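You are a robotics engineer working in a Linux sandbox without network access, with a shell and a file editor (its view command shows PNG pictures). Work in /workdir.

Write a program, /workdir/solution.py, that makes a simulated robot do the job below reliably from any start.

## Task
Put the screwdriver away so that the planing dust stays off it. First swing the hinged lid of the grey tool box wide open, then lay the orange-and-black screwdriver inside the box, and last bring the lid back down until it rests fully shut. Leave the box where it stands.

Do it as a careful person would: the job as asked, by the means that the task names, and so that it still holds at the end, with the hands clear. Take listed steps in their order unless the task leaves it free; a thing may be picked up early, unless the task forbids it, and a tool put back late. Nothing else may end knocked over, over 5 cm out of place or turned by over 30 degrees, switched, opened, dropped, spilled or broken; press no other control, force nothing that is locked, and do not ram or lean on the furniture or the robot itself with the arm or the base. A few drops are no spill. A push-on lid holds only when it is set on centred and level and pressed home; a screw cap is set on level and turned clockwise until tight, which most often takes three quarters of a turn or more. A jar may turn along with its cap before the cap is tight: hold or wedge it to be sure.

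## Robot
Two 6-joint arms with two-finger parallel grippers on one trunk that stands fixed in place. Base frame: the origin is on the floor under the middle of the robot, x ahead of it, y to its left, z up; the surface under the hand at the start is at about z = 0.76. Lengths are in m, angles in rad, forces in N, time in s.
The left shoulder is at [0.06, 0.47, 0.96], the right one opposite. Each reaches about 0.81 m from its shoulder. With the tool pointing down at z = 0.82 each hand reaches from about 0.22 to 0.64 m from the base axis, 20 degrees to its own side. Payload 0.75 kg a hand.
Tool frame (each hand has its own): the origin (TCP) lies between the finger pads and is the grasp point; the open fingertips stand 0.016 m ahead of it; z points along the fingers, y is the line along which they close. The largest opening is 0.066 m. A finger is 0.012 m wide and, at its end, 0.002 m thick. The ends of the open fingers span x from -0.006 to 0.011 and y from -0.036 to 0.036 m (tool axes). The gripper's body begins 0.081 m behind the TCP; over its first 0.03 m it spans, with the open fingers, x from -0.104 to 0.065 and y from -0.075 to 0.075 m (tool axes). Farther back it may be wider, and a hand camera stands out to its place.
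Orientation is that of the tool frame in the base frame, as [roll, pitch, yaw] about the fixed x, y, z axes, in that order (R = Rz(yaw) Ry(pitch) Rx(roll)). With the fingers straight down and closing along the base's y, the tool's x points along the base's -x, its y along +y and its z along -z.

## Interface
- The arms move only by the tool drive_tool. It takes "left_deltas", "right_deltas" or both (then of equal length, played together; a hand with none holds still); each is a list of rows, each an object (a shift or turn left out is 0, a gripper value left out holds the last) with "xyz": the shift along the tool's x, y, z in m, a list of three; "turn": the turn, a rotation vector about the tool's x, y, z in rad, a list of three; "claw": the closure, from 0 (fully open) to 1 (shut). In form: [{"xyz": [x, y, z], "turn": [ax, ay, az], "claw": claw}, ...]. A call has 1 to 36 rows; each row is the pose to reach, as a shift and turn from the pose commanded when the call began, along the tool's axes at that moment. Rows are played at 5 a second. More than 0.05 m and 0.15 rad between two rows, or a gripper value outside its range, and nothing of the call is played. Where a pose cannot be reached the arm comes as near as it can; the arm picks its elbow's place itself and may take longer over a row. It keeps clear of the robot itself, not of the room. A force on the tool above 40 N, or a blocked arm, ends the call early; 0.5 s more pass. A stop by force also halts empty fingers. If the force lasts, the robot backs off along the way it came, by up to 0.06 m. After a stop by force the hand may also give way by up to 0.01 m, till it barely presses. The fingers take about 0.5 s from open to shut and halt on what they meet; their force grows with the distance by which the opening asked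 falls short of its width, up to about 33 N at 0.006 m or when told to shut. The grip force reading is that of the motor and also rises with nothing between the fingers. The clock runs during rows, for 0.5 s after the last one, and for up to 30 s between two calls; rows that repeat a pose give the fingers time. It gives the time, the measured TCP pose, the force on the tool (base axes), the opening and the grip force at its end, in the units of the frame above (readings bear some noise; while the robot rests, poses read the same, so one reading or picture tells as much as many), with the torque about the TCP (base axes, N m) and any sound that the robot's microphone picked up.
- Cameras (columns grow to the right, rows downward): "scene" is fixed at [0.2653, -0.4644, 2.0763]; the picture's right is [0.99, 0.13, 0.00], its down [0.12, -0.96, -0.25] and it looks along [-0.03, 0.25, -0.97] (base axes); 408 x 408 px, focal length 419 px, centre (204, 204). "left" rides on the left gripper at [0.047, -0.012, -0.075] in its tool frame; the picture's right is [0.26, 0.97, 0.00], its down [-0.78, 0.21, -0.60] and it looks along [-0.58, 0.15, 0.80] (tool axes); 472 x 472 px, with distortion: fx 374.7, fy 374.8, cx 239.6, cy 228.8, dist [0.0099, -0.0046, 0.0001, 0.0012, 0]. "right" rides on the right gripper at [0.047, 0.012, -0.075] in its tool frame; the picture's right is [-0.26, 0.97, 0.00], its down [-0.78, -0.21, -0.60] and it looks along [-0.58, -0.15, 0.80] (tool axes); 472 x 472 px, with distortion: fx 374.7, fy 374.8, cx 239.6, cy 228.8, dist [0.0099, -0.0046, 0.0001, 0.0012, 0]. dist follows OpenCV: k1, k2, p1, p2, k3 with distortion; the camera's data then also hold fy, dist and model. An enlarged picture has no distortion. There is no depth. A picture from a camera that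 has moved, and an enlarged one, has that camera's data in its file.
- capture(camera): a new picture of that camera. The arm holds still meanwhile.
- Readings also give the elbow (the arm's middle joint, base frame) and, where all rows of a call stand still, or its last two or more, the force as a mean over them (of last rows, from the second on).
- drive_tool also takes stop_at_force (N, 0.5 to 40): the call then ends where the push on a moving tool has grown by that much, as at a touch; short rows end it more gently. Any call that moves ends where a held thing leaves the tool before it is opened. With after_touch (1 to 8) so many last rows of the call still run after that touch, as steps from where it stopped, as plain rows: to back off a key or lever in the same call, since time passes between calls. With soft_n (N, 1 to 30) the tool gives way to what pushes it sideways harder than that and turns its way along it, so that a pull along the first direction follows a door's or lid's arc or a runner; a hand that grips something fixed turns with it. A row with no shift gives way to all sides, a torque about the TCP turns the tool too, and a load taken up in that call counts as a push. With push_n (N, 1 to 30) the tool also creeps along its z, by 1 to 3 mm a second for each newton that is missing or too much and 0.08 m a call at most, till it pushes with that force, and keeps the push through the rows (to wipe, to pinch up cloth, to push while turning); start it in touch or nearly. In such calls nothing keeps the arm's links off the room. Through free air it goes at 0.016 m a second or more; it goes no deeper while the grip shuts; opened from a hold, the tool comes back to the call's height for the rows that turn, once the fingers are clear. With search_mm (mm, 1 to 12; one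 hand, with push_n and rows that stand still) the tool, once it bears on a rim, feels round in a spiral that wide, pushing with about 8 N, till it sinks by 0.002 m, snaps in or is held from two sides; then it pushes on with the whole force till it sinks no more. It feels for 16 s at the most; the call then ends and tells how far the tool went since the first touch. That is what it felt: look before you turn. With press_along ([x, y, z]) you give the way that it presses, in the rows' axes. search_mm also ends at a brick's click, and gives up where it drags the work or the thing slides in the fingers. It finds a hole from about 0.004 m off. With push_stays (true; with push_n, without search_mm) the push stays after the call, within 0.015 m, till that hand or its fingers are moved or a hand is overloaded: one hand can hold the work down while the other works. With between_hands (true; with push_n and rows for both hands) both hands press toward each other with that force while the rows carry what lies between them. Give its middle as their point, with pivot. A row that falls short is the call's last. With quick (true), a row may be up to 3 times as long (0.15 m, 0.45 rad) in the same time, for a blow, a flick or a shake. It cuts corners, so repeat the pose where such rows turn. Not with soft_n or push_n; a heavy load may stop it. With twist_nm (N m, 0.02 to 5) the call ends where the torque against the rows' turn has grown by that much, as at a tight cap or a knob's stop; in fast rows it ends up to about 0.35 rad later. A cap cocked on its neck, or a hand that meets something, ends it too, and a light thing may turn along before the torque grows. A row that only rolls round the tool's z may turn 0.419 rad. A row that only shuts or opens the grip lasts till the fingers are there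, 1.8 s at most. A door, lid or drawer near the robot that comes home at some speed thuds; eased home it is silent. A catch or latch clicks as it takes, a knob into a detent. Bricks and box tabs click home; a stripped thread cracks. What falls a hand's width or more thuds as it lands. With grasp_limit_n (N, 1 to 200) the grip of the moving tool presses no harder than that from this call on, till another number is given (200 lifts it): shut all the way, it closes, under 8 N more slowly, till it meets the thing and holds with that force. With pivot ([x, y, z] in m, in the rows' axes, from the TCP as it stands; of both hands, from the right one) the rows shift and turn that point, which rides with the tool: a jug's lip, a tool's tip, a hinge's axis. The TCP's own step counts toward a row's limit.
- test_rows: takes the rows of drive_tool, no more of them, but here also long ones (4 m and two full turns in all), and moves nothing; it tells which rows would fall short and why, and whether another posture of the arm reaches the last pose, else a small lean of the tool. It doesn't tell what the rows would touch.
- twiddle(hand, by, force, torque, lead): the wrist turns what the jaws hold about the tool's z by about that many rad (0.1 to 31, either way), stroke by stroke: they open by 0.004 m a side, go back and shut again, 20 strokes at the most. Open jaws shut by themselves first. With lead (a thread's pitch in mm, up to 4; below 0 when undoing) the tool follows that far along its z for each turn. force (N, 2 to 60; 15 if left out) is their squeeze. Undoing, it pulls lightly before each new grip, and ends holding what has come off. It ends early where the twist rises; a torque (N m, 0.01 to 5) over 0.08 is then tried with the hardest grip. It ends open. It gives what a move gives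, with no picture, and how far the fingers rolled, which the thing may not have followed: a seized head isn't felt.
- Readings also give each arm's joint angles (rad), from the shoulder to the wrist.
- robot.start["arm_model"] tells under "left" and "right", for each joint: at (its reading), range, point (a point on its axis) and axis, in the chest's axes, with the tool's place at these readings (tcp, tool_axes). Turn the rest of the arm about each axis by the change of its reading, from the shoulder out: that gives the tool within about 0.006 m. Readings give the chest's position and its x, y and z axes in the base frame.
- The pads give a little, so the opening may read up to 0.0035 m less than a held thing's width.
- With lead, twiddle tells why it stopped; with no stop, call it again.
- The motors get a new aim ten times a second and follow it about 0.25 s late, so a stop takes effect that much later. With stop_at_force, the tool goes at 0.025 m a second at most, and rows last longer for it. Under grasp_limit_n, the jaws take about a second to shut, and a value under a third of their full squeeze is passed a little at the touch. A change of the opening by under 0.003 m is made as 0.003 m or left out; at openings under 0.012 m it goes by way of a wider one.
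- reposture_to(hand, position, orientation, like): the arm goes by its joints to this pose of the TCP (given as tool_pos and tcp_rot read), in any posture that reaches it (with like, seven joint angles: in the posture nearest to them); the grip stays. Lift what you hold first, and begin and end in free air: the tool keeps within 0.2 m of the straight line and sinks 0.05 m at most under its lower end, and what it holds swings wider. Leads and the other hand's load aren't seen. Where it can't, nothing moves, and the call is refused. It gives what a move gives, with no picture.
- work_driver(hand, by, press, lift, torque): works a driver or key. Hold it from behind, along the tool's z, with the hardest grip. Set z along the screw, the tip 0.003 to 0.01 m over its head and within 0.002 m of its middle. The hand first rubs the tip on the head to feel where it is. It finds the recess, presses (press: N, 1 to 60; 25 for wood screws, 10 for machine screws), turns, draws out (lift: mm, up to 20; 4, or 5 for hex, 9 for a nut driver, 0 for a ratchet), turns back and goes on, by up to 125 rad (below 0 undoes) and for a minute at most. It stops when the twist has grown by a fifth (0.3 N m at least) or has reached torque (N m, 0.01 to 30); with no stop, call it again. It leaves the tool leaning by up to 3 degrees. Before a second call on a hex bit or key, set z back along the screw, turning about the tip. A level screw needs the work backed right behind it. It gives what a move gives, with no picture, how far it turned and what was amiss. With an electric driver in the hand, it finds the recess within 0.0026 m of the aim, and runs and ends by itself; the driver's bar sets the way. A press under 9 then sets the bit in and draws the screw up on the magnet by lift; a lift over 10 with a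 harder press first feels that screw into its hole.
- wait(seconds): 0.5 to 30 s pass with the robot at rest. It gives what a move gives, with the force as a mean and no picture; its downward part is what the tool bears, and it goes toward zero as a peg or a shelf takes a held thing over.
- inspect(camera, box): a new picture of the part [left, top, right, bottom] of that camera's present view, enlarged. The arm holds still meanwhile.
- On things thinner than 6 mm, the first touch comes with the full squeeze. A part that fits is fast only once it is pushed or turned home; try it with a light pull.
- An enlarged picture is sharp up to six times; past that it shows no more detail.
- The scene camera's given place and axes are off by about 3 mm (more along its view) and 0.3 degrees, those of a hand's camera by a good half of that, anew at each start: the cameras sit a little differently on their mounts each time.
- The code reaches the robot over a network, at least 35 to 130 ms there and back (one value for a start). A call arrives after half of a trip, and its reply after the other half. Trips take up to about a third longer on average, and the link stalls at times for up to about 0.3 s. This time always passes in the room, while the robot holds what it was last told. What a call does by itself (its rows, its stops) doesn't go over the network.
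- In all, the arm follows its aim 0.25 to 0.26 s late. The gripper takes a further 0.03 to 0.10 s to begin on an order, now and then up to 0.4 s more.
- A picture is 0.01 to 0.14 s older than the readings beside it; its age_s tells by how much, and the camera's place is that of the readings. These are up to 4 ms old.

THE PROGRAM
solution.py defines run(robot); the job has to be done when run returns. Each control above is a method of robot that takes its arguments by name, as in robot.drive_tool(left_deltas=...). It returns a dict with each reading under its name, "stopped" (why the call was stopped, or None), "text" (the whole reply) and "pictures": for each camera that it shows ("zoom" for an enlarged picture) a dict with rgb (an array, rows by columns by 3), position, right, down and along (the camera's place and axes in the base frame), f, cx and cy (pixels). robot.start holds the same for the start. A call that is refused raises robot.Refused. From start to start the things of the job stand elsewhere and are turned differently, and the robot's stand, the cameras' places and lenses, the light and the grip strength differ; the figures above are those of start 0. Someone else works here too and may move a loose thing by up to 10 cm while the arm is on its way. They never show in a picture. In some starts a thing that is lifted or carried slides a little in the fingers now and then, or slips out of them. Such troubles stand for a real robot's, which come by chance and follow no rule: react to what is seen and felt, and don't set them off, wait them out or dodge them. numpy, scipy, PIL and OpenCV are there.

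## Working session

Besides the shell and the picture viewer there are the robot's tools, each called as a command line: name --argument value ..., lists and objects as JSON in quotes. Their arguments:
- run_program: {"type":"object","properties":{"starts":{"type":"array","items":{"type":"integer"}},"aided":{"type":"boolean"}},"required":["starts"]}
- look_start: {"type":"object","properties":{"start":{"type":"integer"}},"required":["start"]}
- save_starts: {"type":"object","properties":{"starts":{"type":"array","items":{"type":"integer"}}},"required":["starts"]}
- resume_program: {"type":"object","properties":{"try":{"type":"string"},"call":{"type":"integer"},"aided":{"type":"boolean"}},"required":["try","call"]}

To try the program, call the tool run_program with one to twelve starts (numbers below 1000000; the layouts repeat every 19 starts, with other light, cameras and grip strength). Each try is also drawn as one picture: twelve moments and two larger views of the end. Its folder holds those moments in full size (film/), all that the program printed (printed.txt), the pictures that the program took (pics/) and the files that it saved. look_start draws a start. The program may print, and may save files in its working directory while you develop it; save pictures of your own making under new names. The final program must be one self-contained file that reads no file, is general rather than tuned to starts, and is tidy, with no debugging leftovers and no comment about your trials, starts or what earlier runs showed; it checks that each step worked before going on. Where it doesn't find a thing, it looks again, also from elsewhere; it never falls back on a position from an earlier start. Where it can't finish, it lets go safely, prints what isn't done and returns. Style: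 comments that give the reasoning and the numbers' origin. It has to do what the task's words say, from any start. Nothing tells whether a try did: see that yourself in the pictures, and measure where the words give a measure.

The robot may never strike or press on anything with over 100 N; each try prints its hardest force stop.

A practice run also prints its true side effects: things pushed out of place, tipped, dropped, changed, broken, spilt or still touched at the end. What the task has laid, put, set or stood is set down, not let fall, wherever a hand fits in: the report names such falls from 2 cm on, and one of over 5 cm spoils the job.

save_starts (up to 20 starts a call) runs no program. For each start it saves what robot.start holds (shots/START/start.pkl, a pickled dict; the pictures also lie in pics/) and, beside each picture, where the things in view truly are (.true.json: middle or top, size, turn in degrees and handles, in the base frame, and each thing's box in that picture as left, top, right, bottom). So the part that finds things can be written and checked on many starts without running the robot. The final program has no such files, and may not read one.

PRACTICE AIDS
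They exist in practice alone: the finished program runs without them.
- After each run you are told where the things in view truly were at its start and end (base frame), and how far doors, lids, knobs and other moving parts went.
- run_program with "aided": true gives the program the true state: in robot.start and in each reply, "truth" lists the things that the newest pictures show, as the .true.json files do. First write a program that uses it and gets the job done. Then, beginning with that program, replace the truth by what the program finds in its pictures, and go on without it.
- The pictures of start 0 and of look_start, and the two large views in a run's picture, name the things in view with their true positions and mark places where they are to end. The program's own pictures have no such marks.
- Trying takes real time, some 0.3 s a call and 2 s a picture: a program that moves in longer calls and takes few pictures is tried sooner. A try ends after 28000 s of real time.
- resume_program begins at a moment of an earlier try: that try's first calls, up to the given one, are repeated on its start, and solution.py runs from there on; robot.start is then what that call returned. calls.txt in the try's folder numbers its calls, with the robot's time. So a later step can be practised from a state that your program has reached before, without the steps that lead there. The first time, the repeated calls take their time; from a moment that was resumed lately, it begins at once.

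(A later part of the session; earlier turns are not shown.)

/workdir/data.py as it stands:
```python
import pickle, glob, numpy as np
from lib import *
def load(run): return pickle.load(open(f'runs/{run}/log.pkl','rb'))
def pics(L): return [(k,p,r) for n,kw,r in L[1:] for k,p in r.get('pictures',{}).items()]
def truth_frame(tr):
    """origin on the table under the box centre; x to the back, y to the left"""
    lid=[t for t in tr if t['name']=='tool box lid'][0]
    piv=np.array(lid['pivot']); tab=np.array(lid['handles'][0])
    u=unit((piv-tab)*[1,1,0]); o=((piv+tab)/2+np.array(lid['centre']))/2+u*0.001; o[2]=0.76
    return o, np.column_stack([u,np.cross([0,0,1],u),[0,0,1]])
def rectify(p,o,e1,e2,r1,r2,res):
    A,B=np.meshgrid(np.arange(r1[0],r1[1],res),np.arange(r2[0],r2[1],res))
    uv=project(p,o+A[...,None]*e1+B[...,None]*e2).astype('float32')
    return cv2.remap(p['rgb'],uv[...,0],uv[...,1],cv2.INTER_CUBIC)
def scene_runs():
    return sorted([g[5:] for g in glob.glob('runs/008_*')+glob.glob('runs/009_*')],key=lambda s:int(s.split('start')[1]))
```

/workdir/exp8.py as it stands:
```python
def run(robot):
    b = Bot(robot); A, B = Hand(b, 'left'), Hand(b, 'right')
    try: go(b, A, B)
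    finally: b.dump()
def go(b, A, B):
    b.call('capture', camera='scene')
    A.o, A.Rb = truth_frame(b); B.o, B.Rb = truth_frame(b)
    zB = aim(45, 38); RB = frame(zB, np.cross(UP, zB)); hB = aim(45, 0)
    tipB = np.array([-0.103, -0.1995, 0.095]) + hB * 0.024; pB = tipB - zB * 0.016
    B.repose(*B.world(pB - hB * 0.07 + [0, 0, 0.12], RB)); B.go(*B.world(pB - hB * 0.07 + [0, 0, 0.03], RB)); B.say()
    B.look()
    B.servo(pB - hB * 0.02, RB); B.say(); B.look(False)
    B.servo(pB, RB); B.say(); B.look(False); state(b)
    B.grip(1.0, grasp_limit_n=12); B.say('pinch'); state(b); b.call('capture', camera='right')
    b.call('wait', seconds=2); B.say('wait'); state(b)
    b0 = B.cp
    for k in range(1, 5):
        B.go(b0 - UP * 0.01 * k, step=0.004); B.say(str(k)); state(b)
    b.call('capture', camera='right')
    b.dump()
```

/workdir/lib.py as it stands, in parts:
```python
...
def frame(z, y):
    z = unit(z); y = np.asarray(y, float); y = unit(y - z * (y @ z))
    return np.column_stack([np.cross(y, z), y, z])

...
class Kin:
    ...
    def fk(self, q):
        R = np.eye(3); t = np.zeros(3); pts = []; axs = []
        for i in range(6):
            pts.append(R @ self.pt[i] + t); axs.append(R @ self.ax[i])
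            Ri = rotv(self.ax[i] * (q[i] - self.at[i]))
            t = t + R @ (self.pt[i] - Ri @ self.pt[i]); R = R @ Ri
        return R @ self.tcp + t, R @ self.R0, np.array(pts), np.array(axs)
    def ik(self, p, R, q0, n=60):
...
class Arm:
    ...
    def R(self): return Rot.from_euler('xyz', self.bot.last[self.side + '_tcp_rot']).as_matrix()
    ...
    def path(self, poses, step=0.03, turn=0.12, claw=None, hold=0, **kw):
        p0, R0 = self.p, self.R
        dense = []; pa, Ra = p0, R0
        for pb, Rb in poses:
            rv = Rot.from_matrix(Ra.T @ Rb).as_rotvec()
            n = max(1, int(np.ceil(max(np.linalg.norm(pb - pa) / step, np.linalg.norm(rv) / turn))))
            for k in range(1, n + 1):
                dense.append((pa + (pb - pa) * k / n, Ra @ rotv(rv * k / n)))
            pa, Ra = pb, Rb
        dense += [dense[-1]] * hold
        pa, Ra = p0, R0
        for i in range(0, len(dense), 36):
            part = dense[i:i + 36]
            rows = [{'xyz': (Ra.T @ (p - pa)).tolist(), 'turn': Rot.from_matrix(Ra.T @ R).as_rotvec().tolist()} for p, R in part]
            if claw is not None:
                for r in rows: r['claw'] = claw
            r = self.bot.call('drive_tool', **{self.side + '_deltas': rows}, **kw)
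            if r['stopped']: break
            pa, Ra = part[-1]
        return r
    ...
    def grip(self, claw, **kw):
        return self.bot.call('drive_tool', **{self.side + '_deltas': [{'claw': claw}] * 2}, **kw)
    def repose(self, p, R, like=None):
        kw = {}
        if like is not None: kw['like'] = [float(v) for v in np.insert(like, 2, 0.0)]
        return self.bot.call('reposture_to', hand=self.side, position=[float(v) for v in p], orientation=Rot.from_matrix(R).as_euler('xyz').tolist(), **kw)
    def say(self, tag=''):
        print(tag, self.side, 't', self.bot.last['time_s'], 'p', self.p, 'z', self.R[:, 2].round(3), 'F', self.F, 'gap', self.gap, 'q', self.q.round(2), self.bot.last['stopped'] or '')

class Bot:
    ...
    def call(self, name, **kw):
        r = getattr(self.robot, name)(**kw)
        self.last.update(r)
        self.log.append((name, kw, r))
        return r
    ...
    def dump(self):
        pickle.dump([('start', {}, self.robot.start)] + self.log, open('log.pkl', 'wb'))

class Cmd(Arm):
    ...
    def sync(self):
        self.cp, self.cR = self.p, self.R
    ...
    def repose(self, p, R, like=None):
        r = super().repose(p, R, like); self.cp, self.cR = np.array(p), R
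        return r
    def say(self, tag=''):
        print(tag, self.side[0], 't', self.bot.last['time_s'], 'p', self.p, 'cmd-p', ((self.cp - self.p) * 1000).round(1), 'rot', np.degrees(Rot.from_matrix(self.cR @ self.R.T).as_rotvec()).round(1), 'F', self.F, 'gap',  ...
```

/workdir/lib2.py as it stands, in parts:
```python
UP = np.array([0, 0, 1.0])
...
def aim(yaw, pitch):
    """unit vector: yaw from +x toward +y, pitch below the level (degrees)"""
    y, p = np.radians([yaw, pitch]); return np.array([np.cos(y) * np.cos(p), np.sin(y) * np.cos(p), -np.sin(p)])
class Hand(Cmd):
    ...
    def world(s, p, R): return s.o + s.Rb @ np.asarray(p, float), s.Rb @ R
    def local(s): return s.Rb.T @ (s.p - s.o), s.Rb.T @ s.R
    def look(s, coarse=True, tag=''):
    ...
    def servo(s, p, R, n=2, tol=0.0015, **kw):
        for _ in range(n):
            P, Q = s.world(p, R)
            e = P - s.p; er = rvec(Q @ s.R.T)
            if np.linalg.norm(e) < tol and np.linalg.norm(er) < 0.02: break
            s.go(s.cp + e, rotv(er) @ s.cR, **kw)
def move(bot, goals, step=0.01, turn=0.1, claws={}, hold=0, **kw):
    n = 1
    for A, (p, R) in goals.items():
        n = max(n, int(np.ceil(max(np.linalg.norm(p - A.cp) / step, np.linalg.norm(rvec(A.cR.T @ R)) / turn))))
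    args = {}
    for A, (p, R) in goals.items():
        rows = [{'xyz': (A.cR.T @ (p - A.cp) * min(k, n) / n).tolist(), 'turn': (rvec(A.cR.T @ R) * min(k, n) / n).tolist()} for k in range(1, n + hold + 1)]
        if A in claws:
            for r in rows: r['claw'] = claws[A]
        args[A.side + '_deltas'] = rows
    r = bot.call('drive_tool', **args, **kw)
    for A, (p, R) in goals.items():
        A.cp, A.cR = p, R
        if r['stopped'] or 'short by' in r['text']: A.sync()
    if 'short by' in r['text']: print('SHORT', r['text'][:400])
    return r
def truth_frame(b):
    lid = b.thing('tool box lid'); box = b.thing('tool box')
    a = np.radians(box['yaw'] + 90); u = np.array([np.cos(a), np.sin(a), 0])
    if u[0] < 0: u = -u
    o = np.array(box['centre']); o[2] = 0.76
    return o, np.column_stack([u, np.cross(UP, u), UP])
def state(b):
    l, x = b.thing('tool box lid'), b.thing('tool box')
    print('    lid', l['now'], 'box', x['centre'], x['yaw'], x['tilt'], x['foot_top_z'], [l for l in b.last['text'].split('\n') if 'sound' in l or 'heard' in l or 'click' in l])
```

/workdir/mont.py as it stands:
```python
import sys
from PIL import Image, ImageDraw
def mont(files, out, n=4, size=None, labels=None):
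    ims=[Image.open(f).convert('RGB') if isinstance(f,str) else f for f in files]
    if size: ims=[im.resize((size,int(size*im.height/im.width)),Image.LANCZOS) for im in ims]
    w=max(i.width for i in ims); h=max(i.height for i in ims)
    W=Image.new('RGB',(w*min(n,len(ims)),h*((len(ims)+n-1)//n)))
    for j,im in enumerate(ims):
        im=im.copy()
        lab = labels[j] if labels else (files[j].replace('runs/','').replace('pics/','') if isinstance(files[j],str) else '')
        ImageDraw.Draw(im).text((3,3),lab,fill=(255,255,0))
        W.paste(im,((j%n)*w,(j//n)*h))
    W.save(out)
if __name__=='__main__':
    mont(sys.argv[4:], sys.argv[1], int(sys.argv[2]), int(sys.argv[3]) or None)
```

```bash
cd /workdir; python3 - <<'E'
from data import *
L=load('012_start8')
for n,kw,r in L[2:8]:
    print(n, r['text'][:900]); print('--')
E
python3 mont.py view/m.png 3 420 runs/012_start8/ov_*.png
```

```text
reposture_to time_s: 3.0
left_tool_pos: [0.3006, 0.4703, 1.193]
left_tcp_rot: [-3.14, -0.007, 3.14]
left_force: [-2.8, 0.7, -3.3]
left_wrist_torque: [0.0, -0.18, 0.01]
left_finger_gap: 0.0659
left_gripper_force: 0.0
left_joint angles: [-0.002, -0.291, 0.0, 1.419, 0.002, 2.021, -0.003]
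left_elbow: [0.031, 0.47, 1.264]
right_tool_pos: [0.233, -0.2695, 0.9814]
right_tcp_rot: [-3.14, 0.887, -2.299]
right_force: [7.1, 10.8, 3.9]
right_wrist_torque: [-0.29, 0.16, 0.0]
right_finger_gap: 0.0659
right_gripper_force: 0.1
right_joint angles: [0.883, -0.787, 0.0, 2.719, -0.105, 0.325, 0.124]
right_elbow: [-0.048, -0.6019, 1.2139]
chest position: [0.0001, 0.0001, 0.96]
chest axes: [[1.0, 0.0, 0.0], [0.0, 1.0, 0.0], [0.0, 0.0, 1.0]]
--
drive_tool time_s: 4.3
left_tool_pos: [0.3006, 0.4704, 1.1931]
left_tcp_rot: [-3.14, -0.007, 3.14]
left_force: [-1.9, -1.2, -3.3]
left_wrist_torque: [0.02, -0.19, 0.02]
left_finger_gap: 0.0659
left_gripper_force: 0.1
left_joint angles: [-0.002, -0.291, 0.0, 1.419, 0.002, 2.021, -0.003]
left_elbow: [0.031, 0.47, 1.264]
right_tool_pos: [0.2343, -0.2719, 0.9356]
right_tcp_rot: [3.134, 0.908, -2.306]
right_force: [-2.4, -0.5, 10.6]
right_wrist_torque: [-0.25, 0.2, -0.07]
right_finger_gap: 0.0659
right_gripper_force: 0.1
right_joint angles: [0.855, -0.661, 0.0, 2.854, -0.192, 0.044, 0.202]
right_elbow: [-0.0301, -0.5741, 1.233]
right hand out of reach, approached as far as the arm can: row 3 (row 3: the arm can't take that pose from this posture; short by 0.017 m and 0.0 rad)
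right joints allow a turn about the tool's z of: [2.793, -4.189]
chest position: [0.0001, 0.0001, 0.96]
chest axes: [[1.0, 0.0, 0
--
capture taken
--
drive_tool time_s: 5.8
left_tool_pos: [0.3006, 0.4704, 1.1931]
left_tcp_rot: [-3.14, -0.007, 3.14]
left_force: [-2.0, 0.1, -1.9]
left_wrist_torque: [0.04, -0.19, 0.03]
left_finger_gap: 0.0659
left_gripper_force: 0.1
left_joint angles: [-0.002, -0.291, 0.0, 1.419, 0.002, 2.021, -0.003]
left_elbow: [0.031, 0.47, 1.264]
right_tool_pos: [0.2342, -0.2719, 0.9348]
right_tcp_rot: [3.136, 0.906, -2.304]
right_force: [-3.2, -1.0, 8.6]
right_wrist_torque: [-0.2, 0.23, -0.09]
right_finger_gap: 0.0659
right_gripper_force: 0.0
right_joint angles: [0.855, -0.66, 0.0, 2.854, -0.206, 0.042, 0.216]
right_elbow: [-0.03, -0.5731, 1.234]
right hand out of reach, approached as far as the arm can: row 1 (row 1: the arm can't take that pose from this posture; short by 0.026 m and 0.017 rad)
right joints allow a turn about the tool's z of: [2.967, -4.363]
chest position: [0.0001, 0.0001, 0.96]
chest axes: [[1.0, 0.0, 0.0]
--
drive_tool time_s: 6.6
left_tool_pos: [0.3006, 0.4704, 1.1931]
left_tcp_rot: [-3.14, -0.007, 3.14]
left_force: [-1.0, -0.6, -2.2]
left_wrist_torque: [0.01, -0.16, 0.02]
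left_finger_gap: 0.0659
left_gripper_force: 0.0
left_joint angles: [-0.002, -0.291, 0.0, 1.419, 0.002, 2.021, -0.003]
left_elbow: [0.031, 0.47, 1.264]
right_tool_pos: [0.2347, -0.2712, 0.9335]
right_tcp_rot: [3.135, 0.904, -2.304]
right_force: [-3.6, -1.4, 9.0]
right_wrist_torque: [-0.25, 0.23, -0.12]
right_finger_gap: 0.0659
right_gripper_force: 0.0
right_joint angles: [0.855, -0.648, 0.0, 2.855, -0.222, 0.031, 0.232]
right_elbow: [-0.0281, -0.5709, 1.235]
right hand out of reach, approached as far as the arm can: row 1 (row 1: the arm can't take that pose from this posture; short by 0.027 m and 0.017 rad)
right joints allow a turn about the tool's z of: [3.142, -4.363]
chest position: [0.0001, 0.0001, 0.96]
chest axes: [[1.0, 0.0,
--
capture taken
--
```

```bash
cd /workdir
python3 - <<'E'
s=open('lib.py').read()
s=s.replace("""            if r['stopped']:
                self.sync(); break""","""            if r['stopped'] or 'short by' in r['text']:
                print('  !!', r['stopped'] or [l for l in r['text'].split('\\n') if 'short by' in l])
                self.sync(); break""")
open('lib.py','w').write(s)
s=open('exp8.py').read()
s=s.replace("B.repose(*B.world(pB - hB * 0.07 + [0, 0, 0.12], RB)); B.go(*B.world(pB - hB * 0.07 + [0, 0, 0.03], RB)); B.say()",
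"P, Q = B.world(pB - hB * 0.05 + [0, 0, 0.015], RB); B.repose(P + UP * 0.1, Q); B.repose(P, Q, like=B.kin.ik(P, Q, [0.8, -0.4, 2.9, 0, -0.3, 0])[0]); B.say()").replace('aim(45, 38)','aim(45, 30)')
open('exp8.py','w').write(s)
E
cat lib.py visx.py lib2.py exp8.py > solution.py
```

```text
(no output)
```

run_program --starts '[8]' --aided true

```text
start 8: the program ran to its end; ended at 21 s after 18 calls; force stops 0; side effects: none; picture: runs/013_start8/film.png
truly, at the start (base frame, m): tool box lid middle [0.364, -0.022, 0.927], turned to -0.0 degrees (shut 0.0, open 105.0); cross screwdriver middle [0.313, -0.323, 0.775], turned -18.0 degrees; tool box middle [0.365, -0.022, 0.821], turned -87.0 degrees
truly, at the end (base frame, m): tool box lid middle [0.373, -0.011, 0.927], turned to -0.0 degrees (shut 0.0, open 105.0); cross screwdriver middle [0.313, -0.323, 0.775], turned -18.0 degrees; tool box middle [0.374, -0.011, 0.822], turned -86.0 degrees; taped cord splice middle [0.651, -0.398, 0.767], turned 138.0 degrees
truly, parts that move: tool box lid turns from 0 (shut) to 105 (open) degrees: -0 at the start, -0 to -0 on the way, -0 at the end
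 r t 5.5 p [ 0.2456 -0.2544  0.8788] cmd-p [ 0.3 -1.8 -0.8] rot [-0.2 -0.2 -0.3] F [ 1.5  3.4 12. ] gap 0.0659 q [ 0.88 -0.12  2.96  0.05 -0.74 -0.01] 
  look right  x [-0.1  0.7 -7.1] [-3.  -0.1  2.6] share 0.81 sd [0.2 0.5 0.3] tcp [-131.5 -224.5  111.8]
 r t 7.8 p [ 0.2676 -0.2346  0.8701] cmd-p [3.2 4.2 4.5] rot [ 1.1 -0.3 -0.2] F [-7.4 -6.1  0.8] gap 0.0659 q [ 0.9   0.05  2.88  0.1  -0.87  0.02] 
  look right  x [1.  0.1 1. ] [ 0.4  0.4 -0.1] share 0.76 sd [0.2 0.5 0.2] tcp [-108.2 -205.3  103.1]
 r t 9.6 p [ 0.2812 -0.2213  0.87  ] cmd-p [2.6 3.4 3.2] rot [ 0.7 -0.7  0.3] F [-5.5 -8.9  3.9] gap 0.0659 q [ 0.89  0.07  2.81  0.12 -0.82 -0.  ] 
  look right  x [ 0.4 -1.1  0.4] [ 0.  -0.1  0.2] share 0.74 sd [0.2 0.4 0.2] tcp [ -94.1 -193.2  102.8]
    lid -0.0 box [0.365, -0.022, 0.821] -87.0 0 [0.76, 0.883] []
pinch r t 13.6 p [ 0.2817 -0.2224  0.8671] cmd-p [2.1 4.5 6.1] rot [ 1.1 -1.   0.4] F [ 0.8 -2.   0.4] gap 0.0208 q [ 0.89  0.08  2.81  0.12 -0.82 -0.01] stopped in row 1 (right hand): the held thing left the tool; the commanded pose is now the measured one
    lid -0.0 box [0.373, -0.012, 0.822] -86.0 0 [0.76, 0.883] []
wait r t 16.3 p [ 0.2817 -0.2225  0.8669] cmd-p [2.1 4.6 6.3] rot [ 1.3 -1.   0.2] F [-0.8 -3.2 -3.5] gap 0.0 q [ 0.89  0.08  2.81  0.11 -0.82 -0.  ] 
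    lid -0.0 box [0.374, -0.011, 0.822] -86.0 0 [0.76, 0.883] []
1 r t 17.5 p [ 0.2819 -0.222   0.8598] cmd-p [1.9 4.1 3.4] rot [ 1.2 -0.7  0.2] F [-3.4 -2.6  9.9] gap 0.0 q [ 0.89  0.13  2.81  0.11 -0.87 -0.  ] 
    lid -0.0 box [0.374, -0.011, 0.822] -86.0 0 [0.76, 0.883] []
2 r t 18.7 p [ 0.2815 -0.2223  0.8493] cmd-p [2.3 4.4 3.9] rot [ 1.2 -0.7  0.2] F [-2.9 -2.8 10.9] gap 0.0 q [ 0.89  0.2   2.81  0.1  -0.94  0.  ] 
    lid -0.0 box [0.374, -0.011, 0.822] -86.0 0 [0.76, 0.883] []
3 r t 19.9 p [ 0.2805 -0.2229  0.8396] cmd-p [3.3 5.  3.6] rot [ 1.3 -0.7  0.2] F [-3.  -1.7 10.8] gap 0.0 q [ 0.89  0.26  2.81  0.1  -0.99  0.01] 
    lid -0.0 box [0.374, -0.011, 0.822] -86.0 0 [0.76, 0.883] []
4 r t 21.1 p [ 0.28   -0.2243  0.829 ] cmd-p [3.8 6.4 4.2] rot [ 1.5 -0.9 -0. ] F [-5.3 -5.7 12. ] gap 0.0 q [ 0.89  0.32  2.81  0.09 -1.05  0.02] 
    lid -0.0 box [0.374, -0.011, 0.822] -86.0 0 [0.76, 0.883] []
```

```bash
cd /workdir
cat > exp9.py <<'E'
def run(robot):
    b = Bot(robot); A, B = Hand(b, 'left'), Hand(b, 'right')
    try: go(b, A, B)
    finally: b.dump()
def go(b, A, B):
    b.call('capture', camera='scene')
    B.o, B.Rb = truth_frame(b)
    z = aim(25, 20); R = frame(z, np.cross(UP, z)); y = R[:, 1]
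    off = z * 0.016 - y * 0.033      # right-hand finger's tip
    first = True
    for name, yy, zz in (('wall', -0.065, 0.112), ('latch', -0.112, 0.108), ('rib', -0.151, 0.095), ('lid', -0.065, 0.148), ('uplatch', -0.112, 0.128), ('wall low', -0.065, 0.085), ('wall', -0.065, 0.112)):
        p = np.array([-0.104, yy, zz]) - off
        if first:
            P, Q = B.world(p + [-0.05, 0, 0.02], R); B.repose(P + UP * 0.1, Q); B.go(P, Q); B.say(); B.look(); first = False
        B.servo(p + [-0.02, 0, 0], R); B.look(False)
        B.servo(p + [-0.01, 0, 0], R, n=1)
        o0 = truth_frame(b)[0]
        for k in range(8):
            B.go(B.cp + B.Rb[:, 0] * 0.004)
            if np.linalg.norm(truth_frame(b)[0] - o0) > 0.0015: break
        B.look(False); B.look(False)
        pl, Rl = B.local()
        print(name, 'tip', ((pl + Rl @ [0, -0.033, 0.016]) * 1000).round(1)); state(b)
        B.go(B.cp - B.Rb[:, 0] * 0.03)
E
cat lib.py visx.py lib2.py exp9.py > solution.py
```

```text
(no output)
```

run_program --starts '[17]' --aided true

```text
start 17: the program ran to its end; ended at 61 s after 90 calls; force stops 0; side effects: none; picture: runs/014_start17/film.png
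truly, at the start (base frame, m): tool box lid middle [0.424, -0.012, 0.927], turned to -0.0 degrees (shut 0.0, open 105.0); cross screwdriver middle [0.477, -0.363, 0.768], turned -157.0 degrees; tool box middle [0.425, -0.012, 0.821], turned -92.0 degrees
truly, at the end (base frame, m): tool box lid middle [0.447, -0.01, 0.927], turned to -0.0 degrees (shut 0.0, open 105.0); cross screwdriver middle [0.477, -0.363, 0.768], turned -157.0 degrees; tool box middle [0.448, -0.01, 0.822], turned -89.0 degrees
truly, parts that move: tool box lid turns from 0 (shut) to 105 (open) degrees: -0 at the start, -0 to -0 on the way, -0 at the end
 -91.0 0 [0.76, 0.883] []
  look right  x [-1.7  2.  -0.7] [ 1.3  0.4 -1.3] share 0.65 sd [0.9 0.5 0.4] tcp [-153.7  -87.1  112.4]
  look right  x [-10.    4.1  -0.1] [ 2.6  2.1 -5.1] share 0.76 sd [0.6 0.2 0.2] tcp [-129.1  -85.4  115.7]
  look right  x [-3.7 -0.5  1. ] [-0.3  2.5  0.1] share 0.83 sd [0.5 0.2 0.2] tcp [-132.5  -85.8  116.8]
latch tip [-107.6 -111.3  108.1]
    lid -0.0 box [0.432, -0.012, 0.822] -90.0 0 [0.76, 0.883] []
  look right  x [ 2.3 -0.7  1.1] [ 0.2  0.1 -0.1] share 0.79 sd [0.6 0.3 0.2] tcp [-149.7 -128.6  105. ]
  look right  x [-5.3  2.2  0.6] [ 0.   0.2 -0.9] share 0.72 sd [0.5 0.2 0.2] tcp [-133.7 -128.   105.5]
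  look right  x [-0.3 -0.1  0. ] [ 0.   0.1 -0. ] share 0.74 sd [0.5 0.2 0.2] tcp [-134.  -128.1  105.5]
rib tip [-106.6 -151.9  100. ]
    lid -0.0 box [0.435, -0.013, 0.822] -89.0 0 [0.76, 0.883] []
  look right  x [-3.9  2.3 -4.3] [ 0.1 -1.1 -1.2] share 0.82 sd [0.7 0.6 0.5] tcp [-157.8  -37.8  144.2]
  look right  x [-1.2  1.5 -1.9] [-1.1 -3.6  2.1] share 0.69 sd [0.8 0.5 0.4] tcp [-132.   -36.7  151.7]
  look right  x [ 1.4 -0.  -0.8] [-0.2 -1.5  1.1] share 0.73 sd [0.8 0.4 0.3] tcp [-130.8  -36.7  150.8]
lid tip [-101.5  -58.7  148.2]
    lid -0.0 box [0.438, -0.013, 0.822] -89.0 0 [0.76, 0.883] []
  look right  x [-5.   0.4  3. ] [ 1.   3.2 -2.3] share 0.73 sd [0.5 0.5 0.6] tcp [-156.4  -89.9  138.8]
  look right  x [-4.7  2.5  1.5] [-0.2  1.7 -0.4] share 0.79 sd [0.4 0.3 0.3] tcp [-134.3  -87.9  140.7]
  look right  x [-0.2 -0.1  0.2] [-0.   0.2  0.1] share 0.78 sd [0.4 0.3 0.3] tcp [-134.4  -88.   140.8]
uplatch tip [-107.1 -111.5  134.1]
    lid -0.0 box [0.441, -0.013, 0.822] -88.0 0 [0.76, 0.883] []
  look right  x [ 4.4 -7.6 -1.4] [-2.2 -0.7  2.4] share 0.72 sd [3.1 2.5 0.4] tcp [-148.5  -47.    89.2]
  look right  x [ 2.4 -1.1  0. ] [-3.1 -2.5  2.6] share 0.75 sd [1.7 0.7 0.6] tcp [-124.2  -39.4   90.9]
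  look right  x [ 3.3 -0.3  1. ] [-1.  -1.1  1.2] share 0.76 sd [1.6 0.7 0.6] tcp [-121.1  -39.6   91.9]
wall low tip [-91.6 -61.4  90. ]
    lid -0.0 box [0.443, -0.013, 0.822] -88.0 0 [0.76, 0.883] []
  look right  x [-1.4  0.9 -3.1] [ 3.2 -0.4  0.1] share 0.81 sd [0.8 0.6 0.3] tcp [-155.   -40.7  114.2]
  look right  x [-2.8 -3.1 -0.2] [-0.2 -0.7  0.1] share 0.80 sd [0.7 0.3 0.2] tcp [-123.8  -43.8  118.2]
  look right  x [-1.1 -1.3 -0.1] [-0.   0.3  0.3] share 0.76 sd [0.8 0.3 0.2] tcp [-124.9  -45.1  118.2]
wall tip [-96.9 -68.1 112.4]
    lid -0.0 box [0.448, -0.01, 0.822] -89.0 0 [0.76, 0.883] []
```

```bash
cd /workdir; head -9 runs/014_start17/printed.txt; cd runs/014_start17; python3 ../../mont.py ../../view/m.png 4 470 ov_right04.png ov_right07.png ov_right10.png ov_right13.png ov_right16.png ov_right19.png ov_right22.png ov_right01.png
```

```text
 r t 3.9 p [ 0.2417 -0.0475  0.8967] cmd-p [0.4 0.4 0.8] rot [ 0.1 -0.6 -0.1] F [1.6 4.1 5.1] gap 0.066 q [ 1.54  0.41  2.11 -1.7   1.03  2.48] 
  look right  x [ 1.3 -6.8 -7.6] [ 0.7 -2.6 -0. ] share 0.73 sd [0.8 0.6 0.8] tcp [-181.1  -48.8  129. ]
  look right  x [ 0.9 -0.1 -0.2] [-0.5 -0.3  0.5] share 0.74 sd [1.  0.5 0.4] tcp [-149.8  -41.   115.5]
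  look right  x [-0.7  1.2  1.3] [-1.8 -0.7  2.1] share 0.77 sd [2.7 0.8 0.2] tcp [-128.5  -37.2  119.7]
  look right  x [ 0.7 -0.3  0.1] [-0.5 -0.2  0.8] share 0.78 sd [2.6 0.9 0.2] tcp [-127.8  -37.4  119.9]
wall tip [-98.9 -59.5 115.5]
    lid -0.0 box [0.429, -0.012, 0.822] -91.0 0 [0.76, 0.883] []
  look right  x [-1.7  2.  -0.7] [ 1.3  0.4 -1.3] share 0.65 sd [0.9 0.5 0.4] tcp [-153.7  -87.1  112.4]
  look right  x [-10.    4.1  -0.1] [ 2.6  2.1 -5.1] share 0.76 sd [0.6 0.2 0.2] tcp [-129.1  -85.4  115.7]
```

View /workdir/view/m.png

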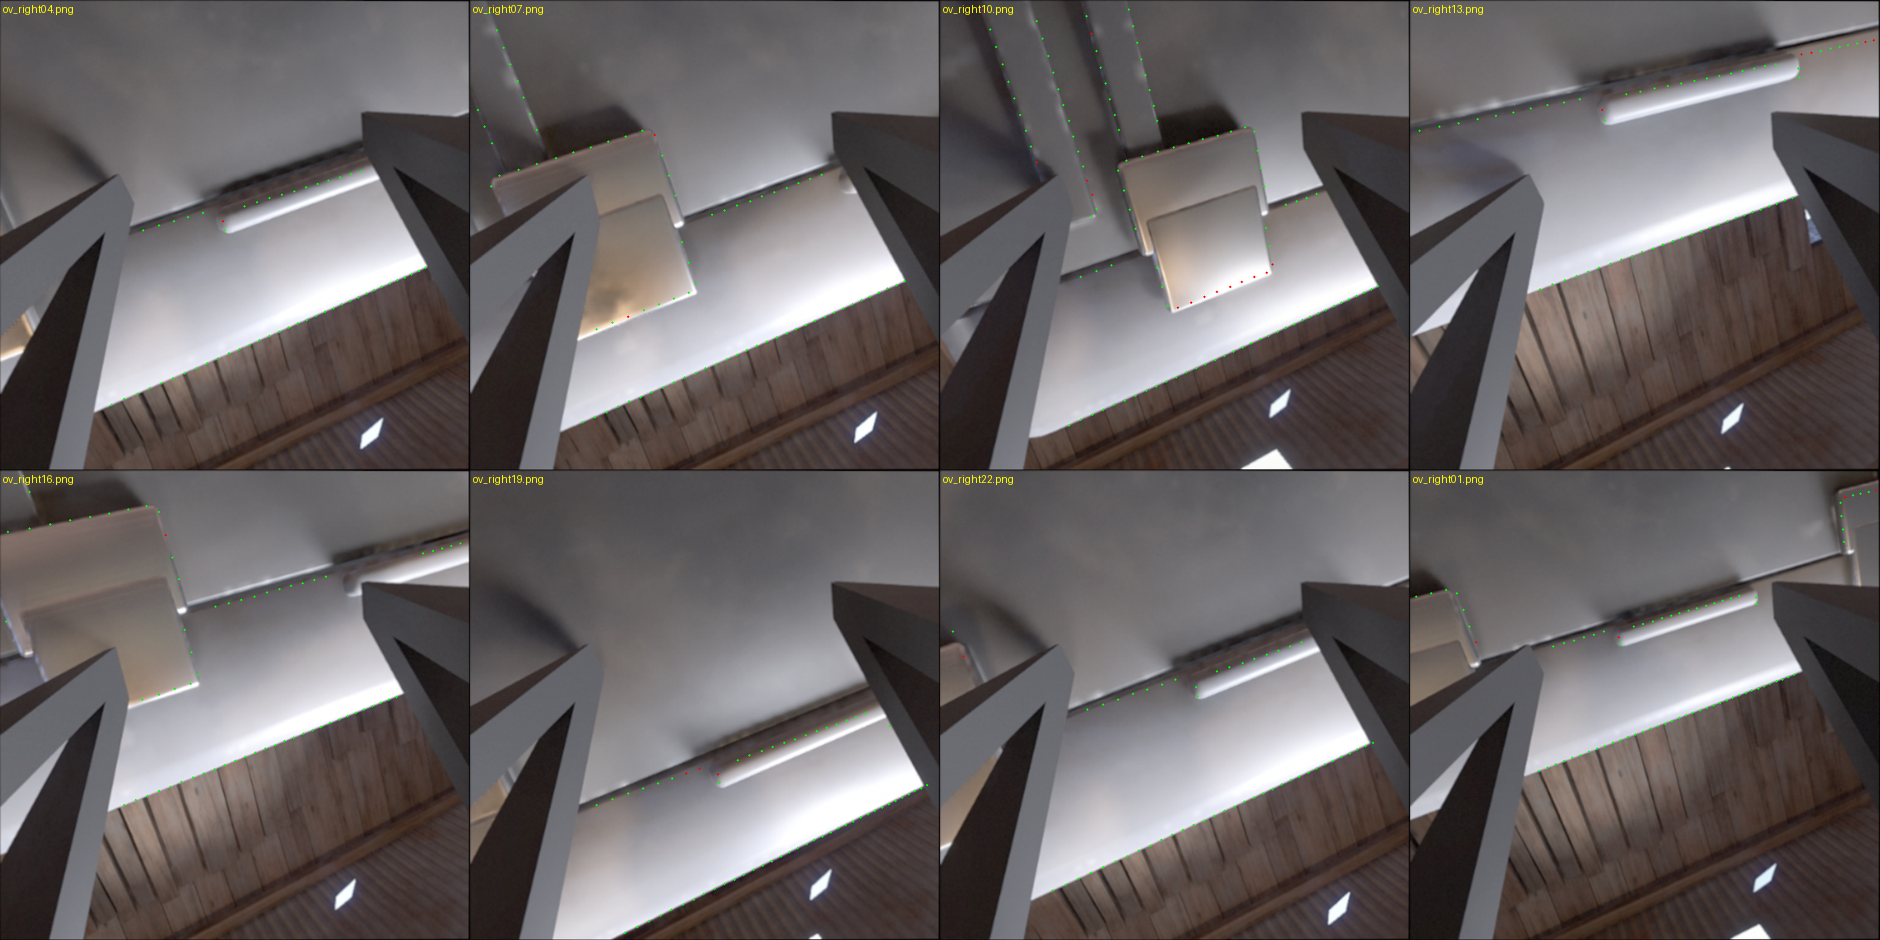

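```bash
cd /workdir; python3 - <<'E'
from data import *
L=load('014_start17')
last=dict(L[0][2]); prev=None
for j,(n,kw,r) in enumerate(L[1:],1):
    last.update(r)
    if n=='capture' and prev=='capture' and j>3:
        tr=r['truth']; lid=[t for t in tr if t['name']=='tool box lid'][0]
        o,Rb=truth_frame(tr)
        p=np.array(last['right_tool_pos']); R=Rot.from_euler('xyz',last['right_tcp_rot']).as_matrix()
        tip=p+R@[0,-.033,.016]
        print(j,(Rb.T@(tip-o)*1000).round(1), np.degrees(np.arctan2(Rb[1,0],Rb[0,0])).round(1), last['right_force'])
    prev=n
E
cd runs/014_start17; python3 - <<'E'
from PIL import Image
import glob
fs=sorted(glob.glob('pics/*right.png'))
sel=[fs[i] for i in (4,7,10,13,16,19,22)]
W=Image.new('RGB',(4*480,2*480))
for k,f in enumerate(sel):
    im=Image.open(f).convert('RGB').crop((70,130,190,250)).resize((480,480),Image.LANCZOS).point(lambda v:int(255*(v/255)**0.6))
    W.paste(im,((k%4)*480,(k//4)*480))
W.save('../../view/m.png')
E
```

```text
15 [-107.9  -53.9  116.6] -1.1 [-7.6, -13.4, 5.8]
29 [-107.2 -106.3  110.6] -0.3 [-6.1, -2.2, -3.9]
40 [-107.  -145.3  102.3] 0.8 [-8.0, -11.1, 6.7]
51 [-105.   -53.9  151.1] 1.1 [-8.3, -7.4, -3.7]
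62 [-106.1 -106.3  136.8] 1.6 [-9.2, -12.4, 6.1]
74 [-105.9  -51.6   87. ] 2.2 [-7.7, -12.8, 7.1]
89 [-108.2  -62.2  113. ] 0.8 [-12.9, -9.1, -1.5]
```

View /workdir/view/m.png

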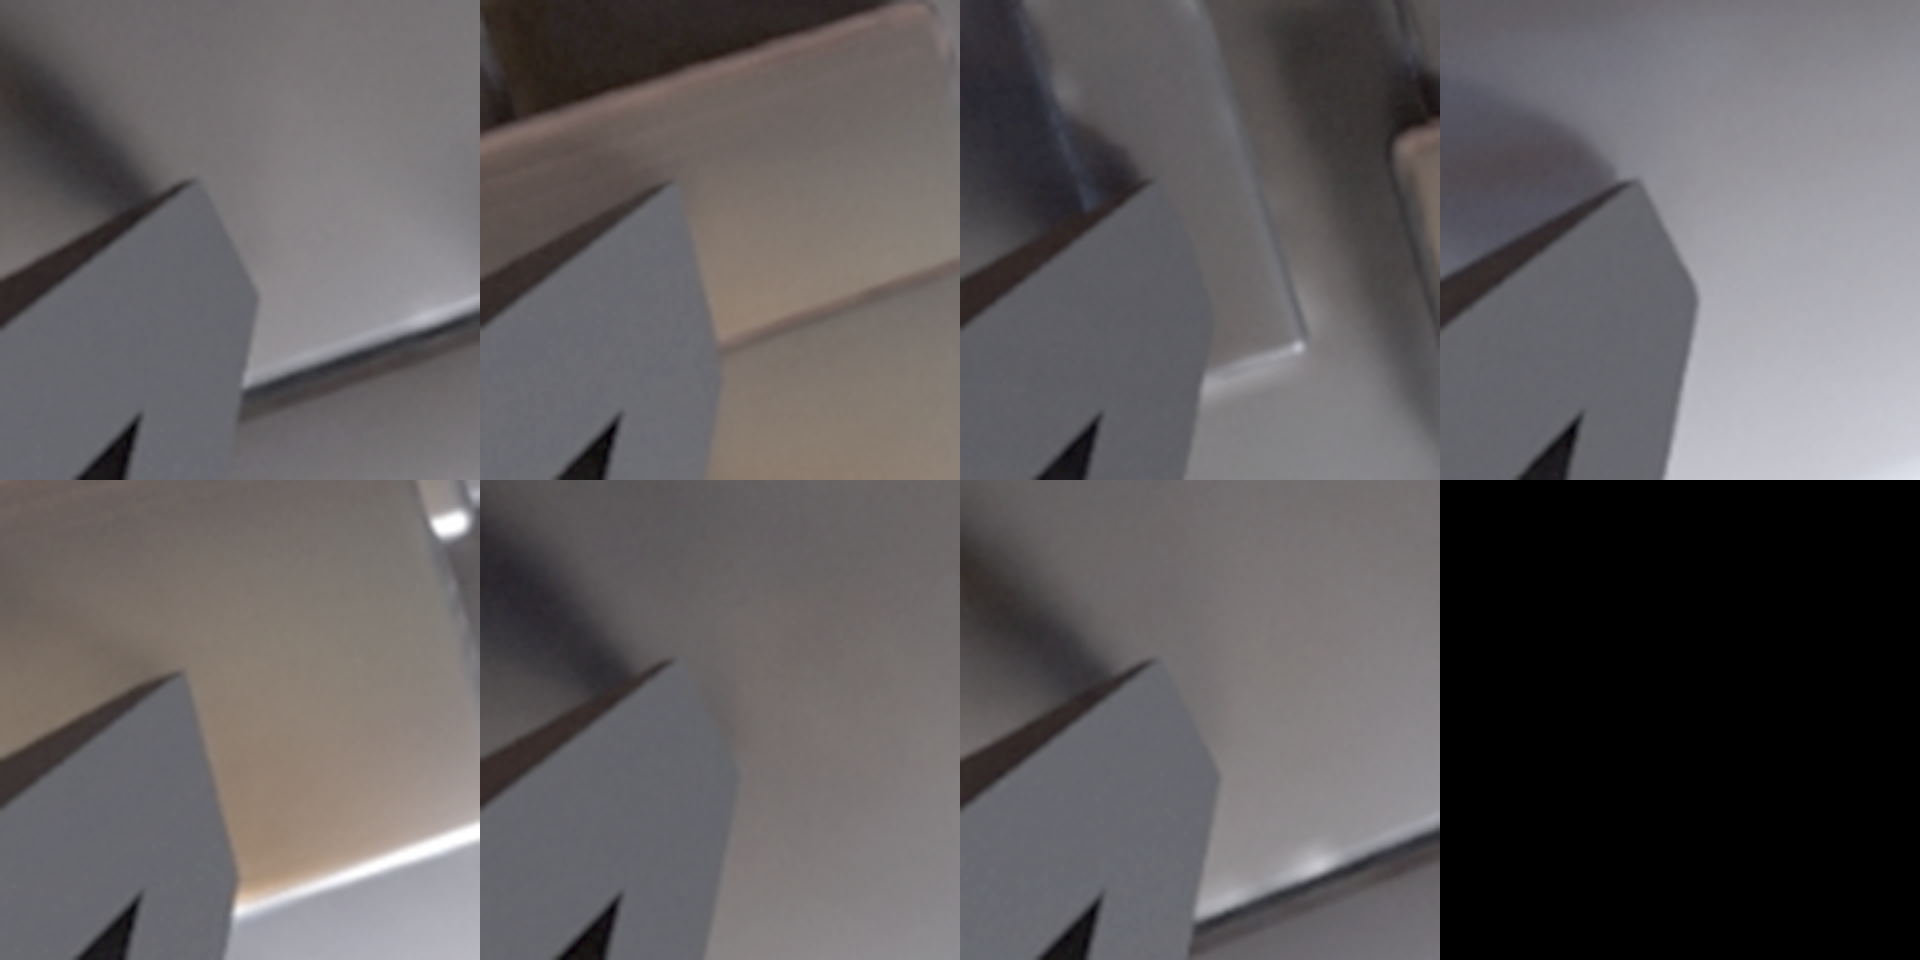

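```bash
cd /workdir
cat > torq.py <<'E'
from data import *
import sys
def torq(run,side):
    L=load(run); last=dict(L[0][2]); kin=Kin(last['arm_model'][side]); qp=None
    for j,(n,kw,r) in enumerate(L[1:],1):
        last.update(r)
        if n in('capture','inspect'): continue
        if side+'_deltas' not in kw and kw.get('hand')!=side and n!='wait': continue
        q=np.array(last[side+'_joint angles'])[kin.idx]; p,R,pts,axs=kin.fk(q)
        F=np.array(last[side+'_force']); M=np.array(last[side+'_wrist_torque'])
        tau=np.cross(axs,p-pts)@F+axs@M
        J=np.cross(axs,p-pts)
        # perpendicular force from joints 4,5 only
        Fp=np.linalg.solve(np.vstack([J[3],J[4],R[:,2]]),[tau[3],tau[4],0])
        dq=np.zeros(6) if qp is None else q-qp; qp=q
        print(j,'tau',tau.round(2),'dq',''.join('+' if d>.004 else '-' if d<-.004 else '.' for d in dq),'Fperp',Fp.round(1),'F',F,'M',M)
if __name__=='__main__': torq(*sys.argv[1:])
E
python3 torq.py 011_start8 left; python3 torq.py 011_start8 right; python3 torq.py 006_start8 left
```

```text
5 tau [-4.66 -0.07  4.27  1.35  4.88  0.07] dq ...... Fperp [-1.8 25.3 -0.2] F [ 2.7 23.8 -2. ] M [0.1  0.1  0.35]
6 tau [ 1.05 -2.38 -2.25 -0.97 -0.42 -0.  ] dq -++--+ Fperp [ 1.9 -3.8  3.2] F [-1.2 -5.8  4.8] M [0.17 0.   0.32]
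8 tau [ 1.09 -2.44 -2.33 -1.04 -0.43  0.01] dq -++--+ Fperp [ 1.7 -4.   3.6] F [-0.7 -6.   4.6] M [ 0.14 -0.02  0.35]
10 tau [ 5.27 -3.76 -4.46 -1.85 -1.65  0.11] dq -.+--+ Fperp [  2.  -11.4   4.7] F [ -6.1 -13.3   6.4] M [ 0.04 -0.33  0.38]
11 tau [ 3.86 -2.79 -1.89 -1.01  0.    0.07] dq ..+-.. Fperp [ 1.8 -2.1  4.3] F [-6.7 -2.2  5.1] M [-0.06 -0.51  0.03]
19 tau [ 5.96 -3.38 -3.8  -1.45 -1.34  0.11] dq --.+-- Fperp [ 1.6 -9.1  3.7] F [ -8.  -10.9   5.8] M [ 0.03 -0.39  0.35]
20 tau [ 3.48 -2.28 -0.74 -0.43  0.74  0.07] dq .....- Fperp [1.3 2.5 3.2] F [-7.7  2.3  4.4] M [-0.05 -0.5   0.05]
22 tau [ 1.49 -1.75  0.43 -0.84  1.56  0.08] dq -....- Fperp [2.7 5.4 6.5] F [-5.1  7.5  3.3] M [-0.23 -1.21 -0.37]
25 tau [-0.07  0.35  2.18  0.24  1.79  0.06] dq ..-++- Fperp [0.7 8.7 2.2] F [-3.4 11.  -0.5] M [-0.23 -0.83 -0.41]
26 tau [-1.63  2.6   4.29  1.46  2.33  0.19] dq -.-++- Fperp [-1.5 13.6 -2.3] F [-2.5 16.4 -4.8] M [-0.39 -0.58 -0.46]
27 tau [-3.14  4.04  5.93  2.37  3.18  0.28] dq -.-++- Fperp [-3.4 19.1 -4.9] F [-2.  21.4 -7.5] M [-0.42 -0.41 -0.31]
28 tau [-5.07  5.47  7.39  2.8   3.96  0.21] dq -.-++- Fperp [-4.5 23.2 -5.8] F [ -0.1  25.4 -10.1] M [-0.31 -0.46 -0.25]
29 tau [-6.13  5.34  8.18  2.97  5.    0.16] dq -.-++- Fperp [-5.2 28.2 -5.4] F [ -0.3  30.5 -10. ] M [-0.26 -0.46 -0.27]
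30 tau [-6.48  5.71  8.55  3.16  5.29  0.2 ] dq ..-++- Fperp [-6.1 29.6 -6.2] F [ -0.4  32.1 -11.1] M [-0.29 -0.45 -0.25]
31 tau [-4.07  5.79  5.98  2.37  3.02  0.23] dq ..-.+- Fperp [-4.9 17.5 -6.4] F [  0.2  17.3 -11.3] M [-0.1  -0.5   0.22]
32 tau [-7.13  6.3   8.58  2.95  5.26 -0.14] dq ..-++- Fperp [-6.5 28.8 -6.8] F [  1.4  31.  -12.5] M [ 0.06 -0.35 -0.3 ]
2 tau [-1.9   0.66 -3.81  1.08 -2.31 -0.01] dq ...... Fperp [12.8  0.8 -0.3] F [14.6  0.8 -0.4] M [0.02 0.21 0.28]
3 tau [-0.75 -1.96 -2.35  0.79  0.48 -0.09] dq ++++-- Fperp [1.5 3.1 3.9] F [ 3.3 -1.8  7.2] M [0.12 0.1  0.26]
13 tau [-0.6  -1.88 -2.47  0.8   0.46 -0.07] dq ++++-- Fperp [2.5 3.1 3.9] F [ 4.1 -0.2  5.7] M [0.17 0.13 0.27]
14 tau [-0.99 -1.88 -2.99  0.98 -0.07 -0.03] dq ..++-- Fperp [5.1 2.2 2.9] F [5.6 0.2 5. ] M [-0.07  0.03  0.09]
16 tau [-0.11 -1.05 -0.88  0.48  0.18  0.06] dq ...... Fperp [1.8 1.6 2. ] F [0.4 0.8 3.3] M [-0.13 -0.1  -0.23]
17 tau [ 1.77 -0.34  3.64 -1.4   1.94 -0.16] dq ++.+-+ Fperp [-13.2   1.1   1.5] F [-11.3  -4.1   5.2] M [0.15 0.05 0.31]
18 tau [ 0.77 -0.11  2.91 -1.14  1.24 -0.1 ] dq ++-+-+ Fperp [-9.7  0.1 -0. ] F [-8.2 -5.2  3.5] M [0.17 0.08 0.26]
25 tau [ 0.72 -0.95  1.88 -0.68  1.48 -0.04] dq ++.+-- Fperp [-8.2  1.9  2.2] F [-6.8 -4.2  5.9] M [0.22 0.13 0.23]
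26 tau [ 0.89 -0.94  2.58 -0.99  1.59 -0.09] dq ++.+-- Fperp [-10.1   1.5   1.7] F [-8.6 -5.4  6.6] M [0.15 0.09 0.26]
27 tau [ 0.   -0.67  3.05 -1.18  1.15 -0.09] dq ++.+-- Fperp [-9.8  0.  -0.2] F [-8.5 -8.8  6. ] M [0.2  0.08 0.24]
28 tau [-0.99 -0.29  4.32 -1.77  0.74 -0.15] dq ++.+-- Fperp [-12.   -2.4  -3.2] F [ -9.8 -14.6   6.2] M [0.18 0.13 0.39]
29 tau [-2.21 -0.12  4.46 -1.91  0.08 -0.18] dq ++.+-- Fperp [-11.1  -4.4  -5.6] F [ -8.4 -18.6   6. ] M [0.14 0.17 0.48]
30 tau [-3.56  0.1   4.8  -2.14 -0.63 -0.28] dq ++-+-- Fperp [-10.8  -6.8  -8.5] F [ -7.4 -23.4   5.6] M [0.15 0.14 0.61]
31 tau [-3.17  0.26  5.72 -2.38 -0.5  -0.28] dq ++.+-- Fperp [-12.8  -6.9  -8.5] F [ -9.5 -24.    6.3] M [0.1  0.13 0.59]
32 tau [-3.32  0.59  6.43 -2.56 -0.63 -0.3 ] dq ++-+-- Fperp [-13.8  -7.6  -9.4] F [-10.3 -25.6   6. ] M [0.15 0.13 0.62]
1 tau [ 0.32 -2.59 -2.99 -1.03  0.75  0.11] dq ...... Fperp [ 0.1 -1.3  6.9] F [-0.6 -3.2  6.4] M [-0.13 -0.06  0.36]
2 tau [ 0.79 -2.22 -2.8  -1.11  0.19  0.03] dq .++-++ Fperp [-2.7 -4.2  3.5] F [ 0.1 -5.9  5.1] M [ 0.21  0.34 -0.08]
4 tau [-1.97 -2.25  1.9   1.38  1.99  0.14] dq -+---- Fperp [7.5 8.4 5.6] F [-0.9 13.   5.5] M [-0.26 -0.16  0.26]
6 tau [-0.13 -2.32  2.24  1.06  1.83  0.07] dq -+---- Fperp [6.4 7.  5.5] F [-5.6 14.5  5.7] M [-0.24 -0.24  0.28]
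8 tau [ 0.05 -2.99  2.17  0.96  2.15  0.05] dq -+---- Fperp [6.8 7.  7.1] F [-6.6 16.   6.9] M [-0.3  -0.34  0.25]
10 tau [ 1.42  3.06  3.33  0.68 -0.61  0.02] dq ...+-- Fperp [ 0.8  2.  -4.5] F [-5.5  6.3 -6.1] M [-0.34 -0.42  0.12]
11 tau [ 2.13  5.94  2.56  0.14 -2.25 -0.06] dq .-.+-- Fperp [ -4.1  -2.6 -10.2] F [ -3.1  -3.9 -12.6] M [-0.19 -0.37  0.11]
13 tau [ 0.92  5.    2.35  0.44 -1.68  0.03] dq --.+-- Fperp [-2.2 -0.7 -8.5] F [ -1.2  -2.6 -10.6] M [-0.23 -0.29  0.16]
14 tau [ 1.4   6.9   3.14  0.53 -2.41  0.04] dq .-.+-- Fperp [ -3.7  -1.5 -11.8] F [ -1.5  -4.2 -14.6] M [-0.29 -0.35  0.13]
16 tau [ 1.35  9.9   4.09  0.71 -3.5   0.02] dq .-.+-- Fperp [ -5.9  -2.5 -16.8] F [  0.1  -7.8 -20.9] M [-0.32 -0.4   0.08]
17 tau [ 0.1  10.42  4.63  1.07 -3.38 -0.05] dq --.+-- Fperp [ -5.   -1.1 -17.4] F [  2.5  -7.3 -21.6] M [-0.22 -0.4   0.09]
19 tau [ 1.7   8.72  0.81 -0.39 -4.65 -0.01] dq +-+++. Fperp [-11.6  -9.9 -17.8] F [  3.1 -18.6 -19.6] M [ 0.1   0.23 -0.39]
20 tau [ 1.58  8.8   1.48  0.01 -4.52  0.06] dq ...... Fperp [-10.3  -7.9 -18.5] F [  2.2 -16.2 -19.8] M [ 0.08  0.26 -0.22]
```

```bash
cd /workdir; cat > exp10.py <<'E'
def run(robot):
    b = Bot(robot); A, B = Hand(b, 'left'), Hand(b, 'right')
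    try: go(b, A, B)
    finally: b.dump()
def go(b, A, B):
    b.call('capture', camera='scene')
    B.o, B.Rb = truth_frame(b)
    first = True
    for name, R, claw in (('vertical', frame([0, 0, -1], [0, 1, 0]), 0.8), ('tilt about closing axis', frame(aim(0, 55), [0, 1, 0]), 0.8), ('pad edge', frame(aim(90, 60), np.cross(aim(90, 60), [-1, 0, 0]) * -1), 0.0)):
        z = R[:, 2]; tip = np.array([-0.03, -0.15, 0.18])
        p = tip - z * 0.016
        if claw == 0: p = p - R[:, 1] * 0.033 * -np.sign(R[2, 1])
        P, Q = B.world(p + [0, 0, 0.04], R)
        B.repose(P + UP * 0.03, Q); B.grip(claw); B.go(P, Q); print(name, R.round(2).tolist())
        for d in (0.02, -0.02): B.go(B.cp + B.Rb[:, 1] * d, step=0.004); B.say('free')
        B.go(P - UP * 0.08, Q, step=0.005); B.say('pressed'); state(b)
        for d in (0.02, -0.04, 0.02): B.go(B.cp + B.Rb[:, 1] * d, step=0.004); B.say('drag'); state(b)
        B.go(P + UP * 0.03, Q)
E
cat lib.py visx.py lib2.py exp10.py > solution.py
```

```text
(no output)
```

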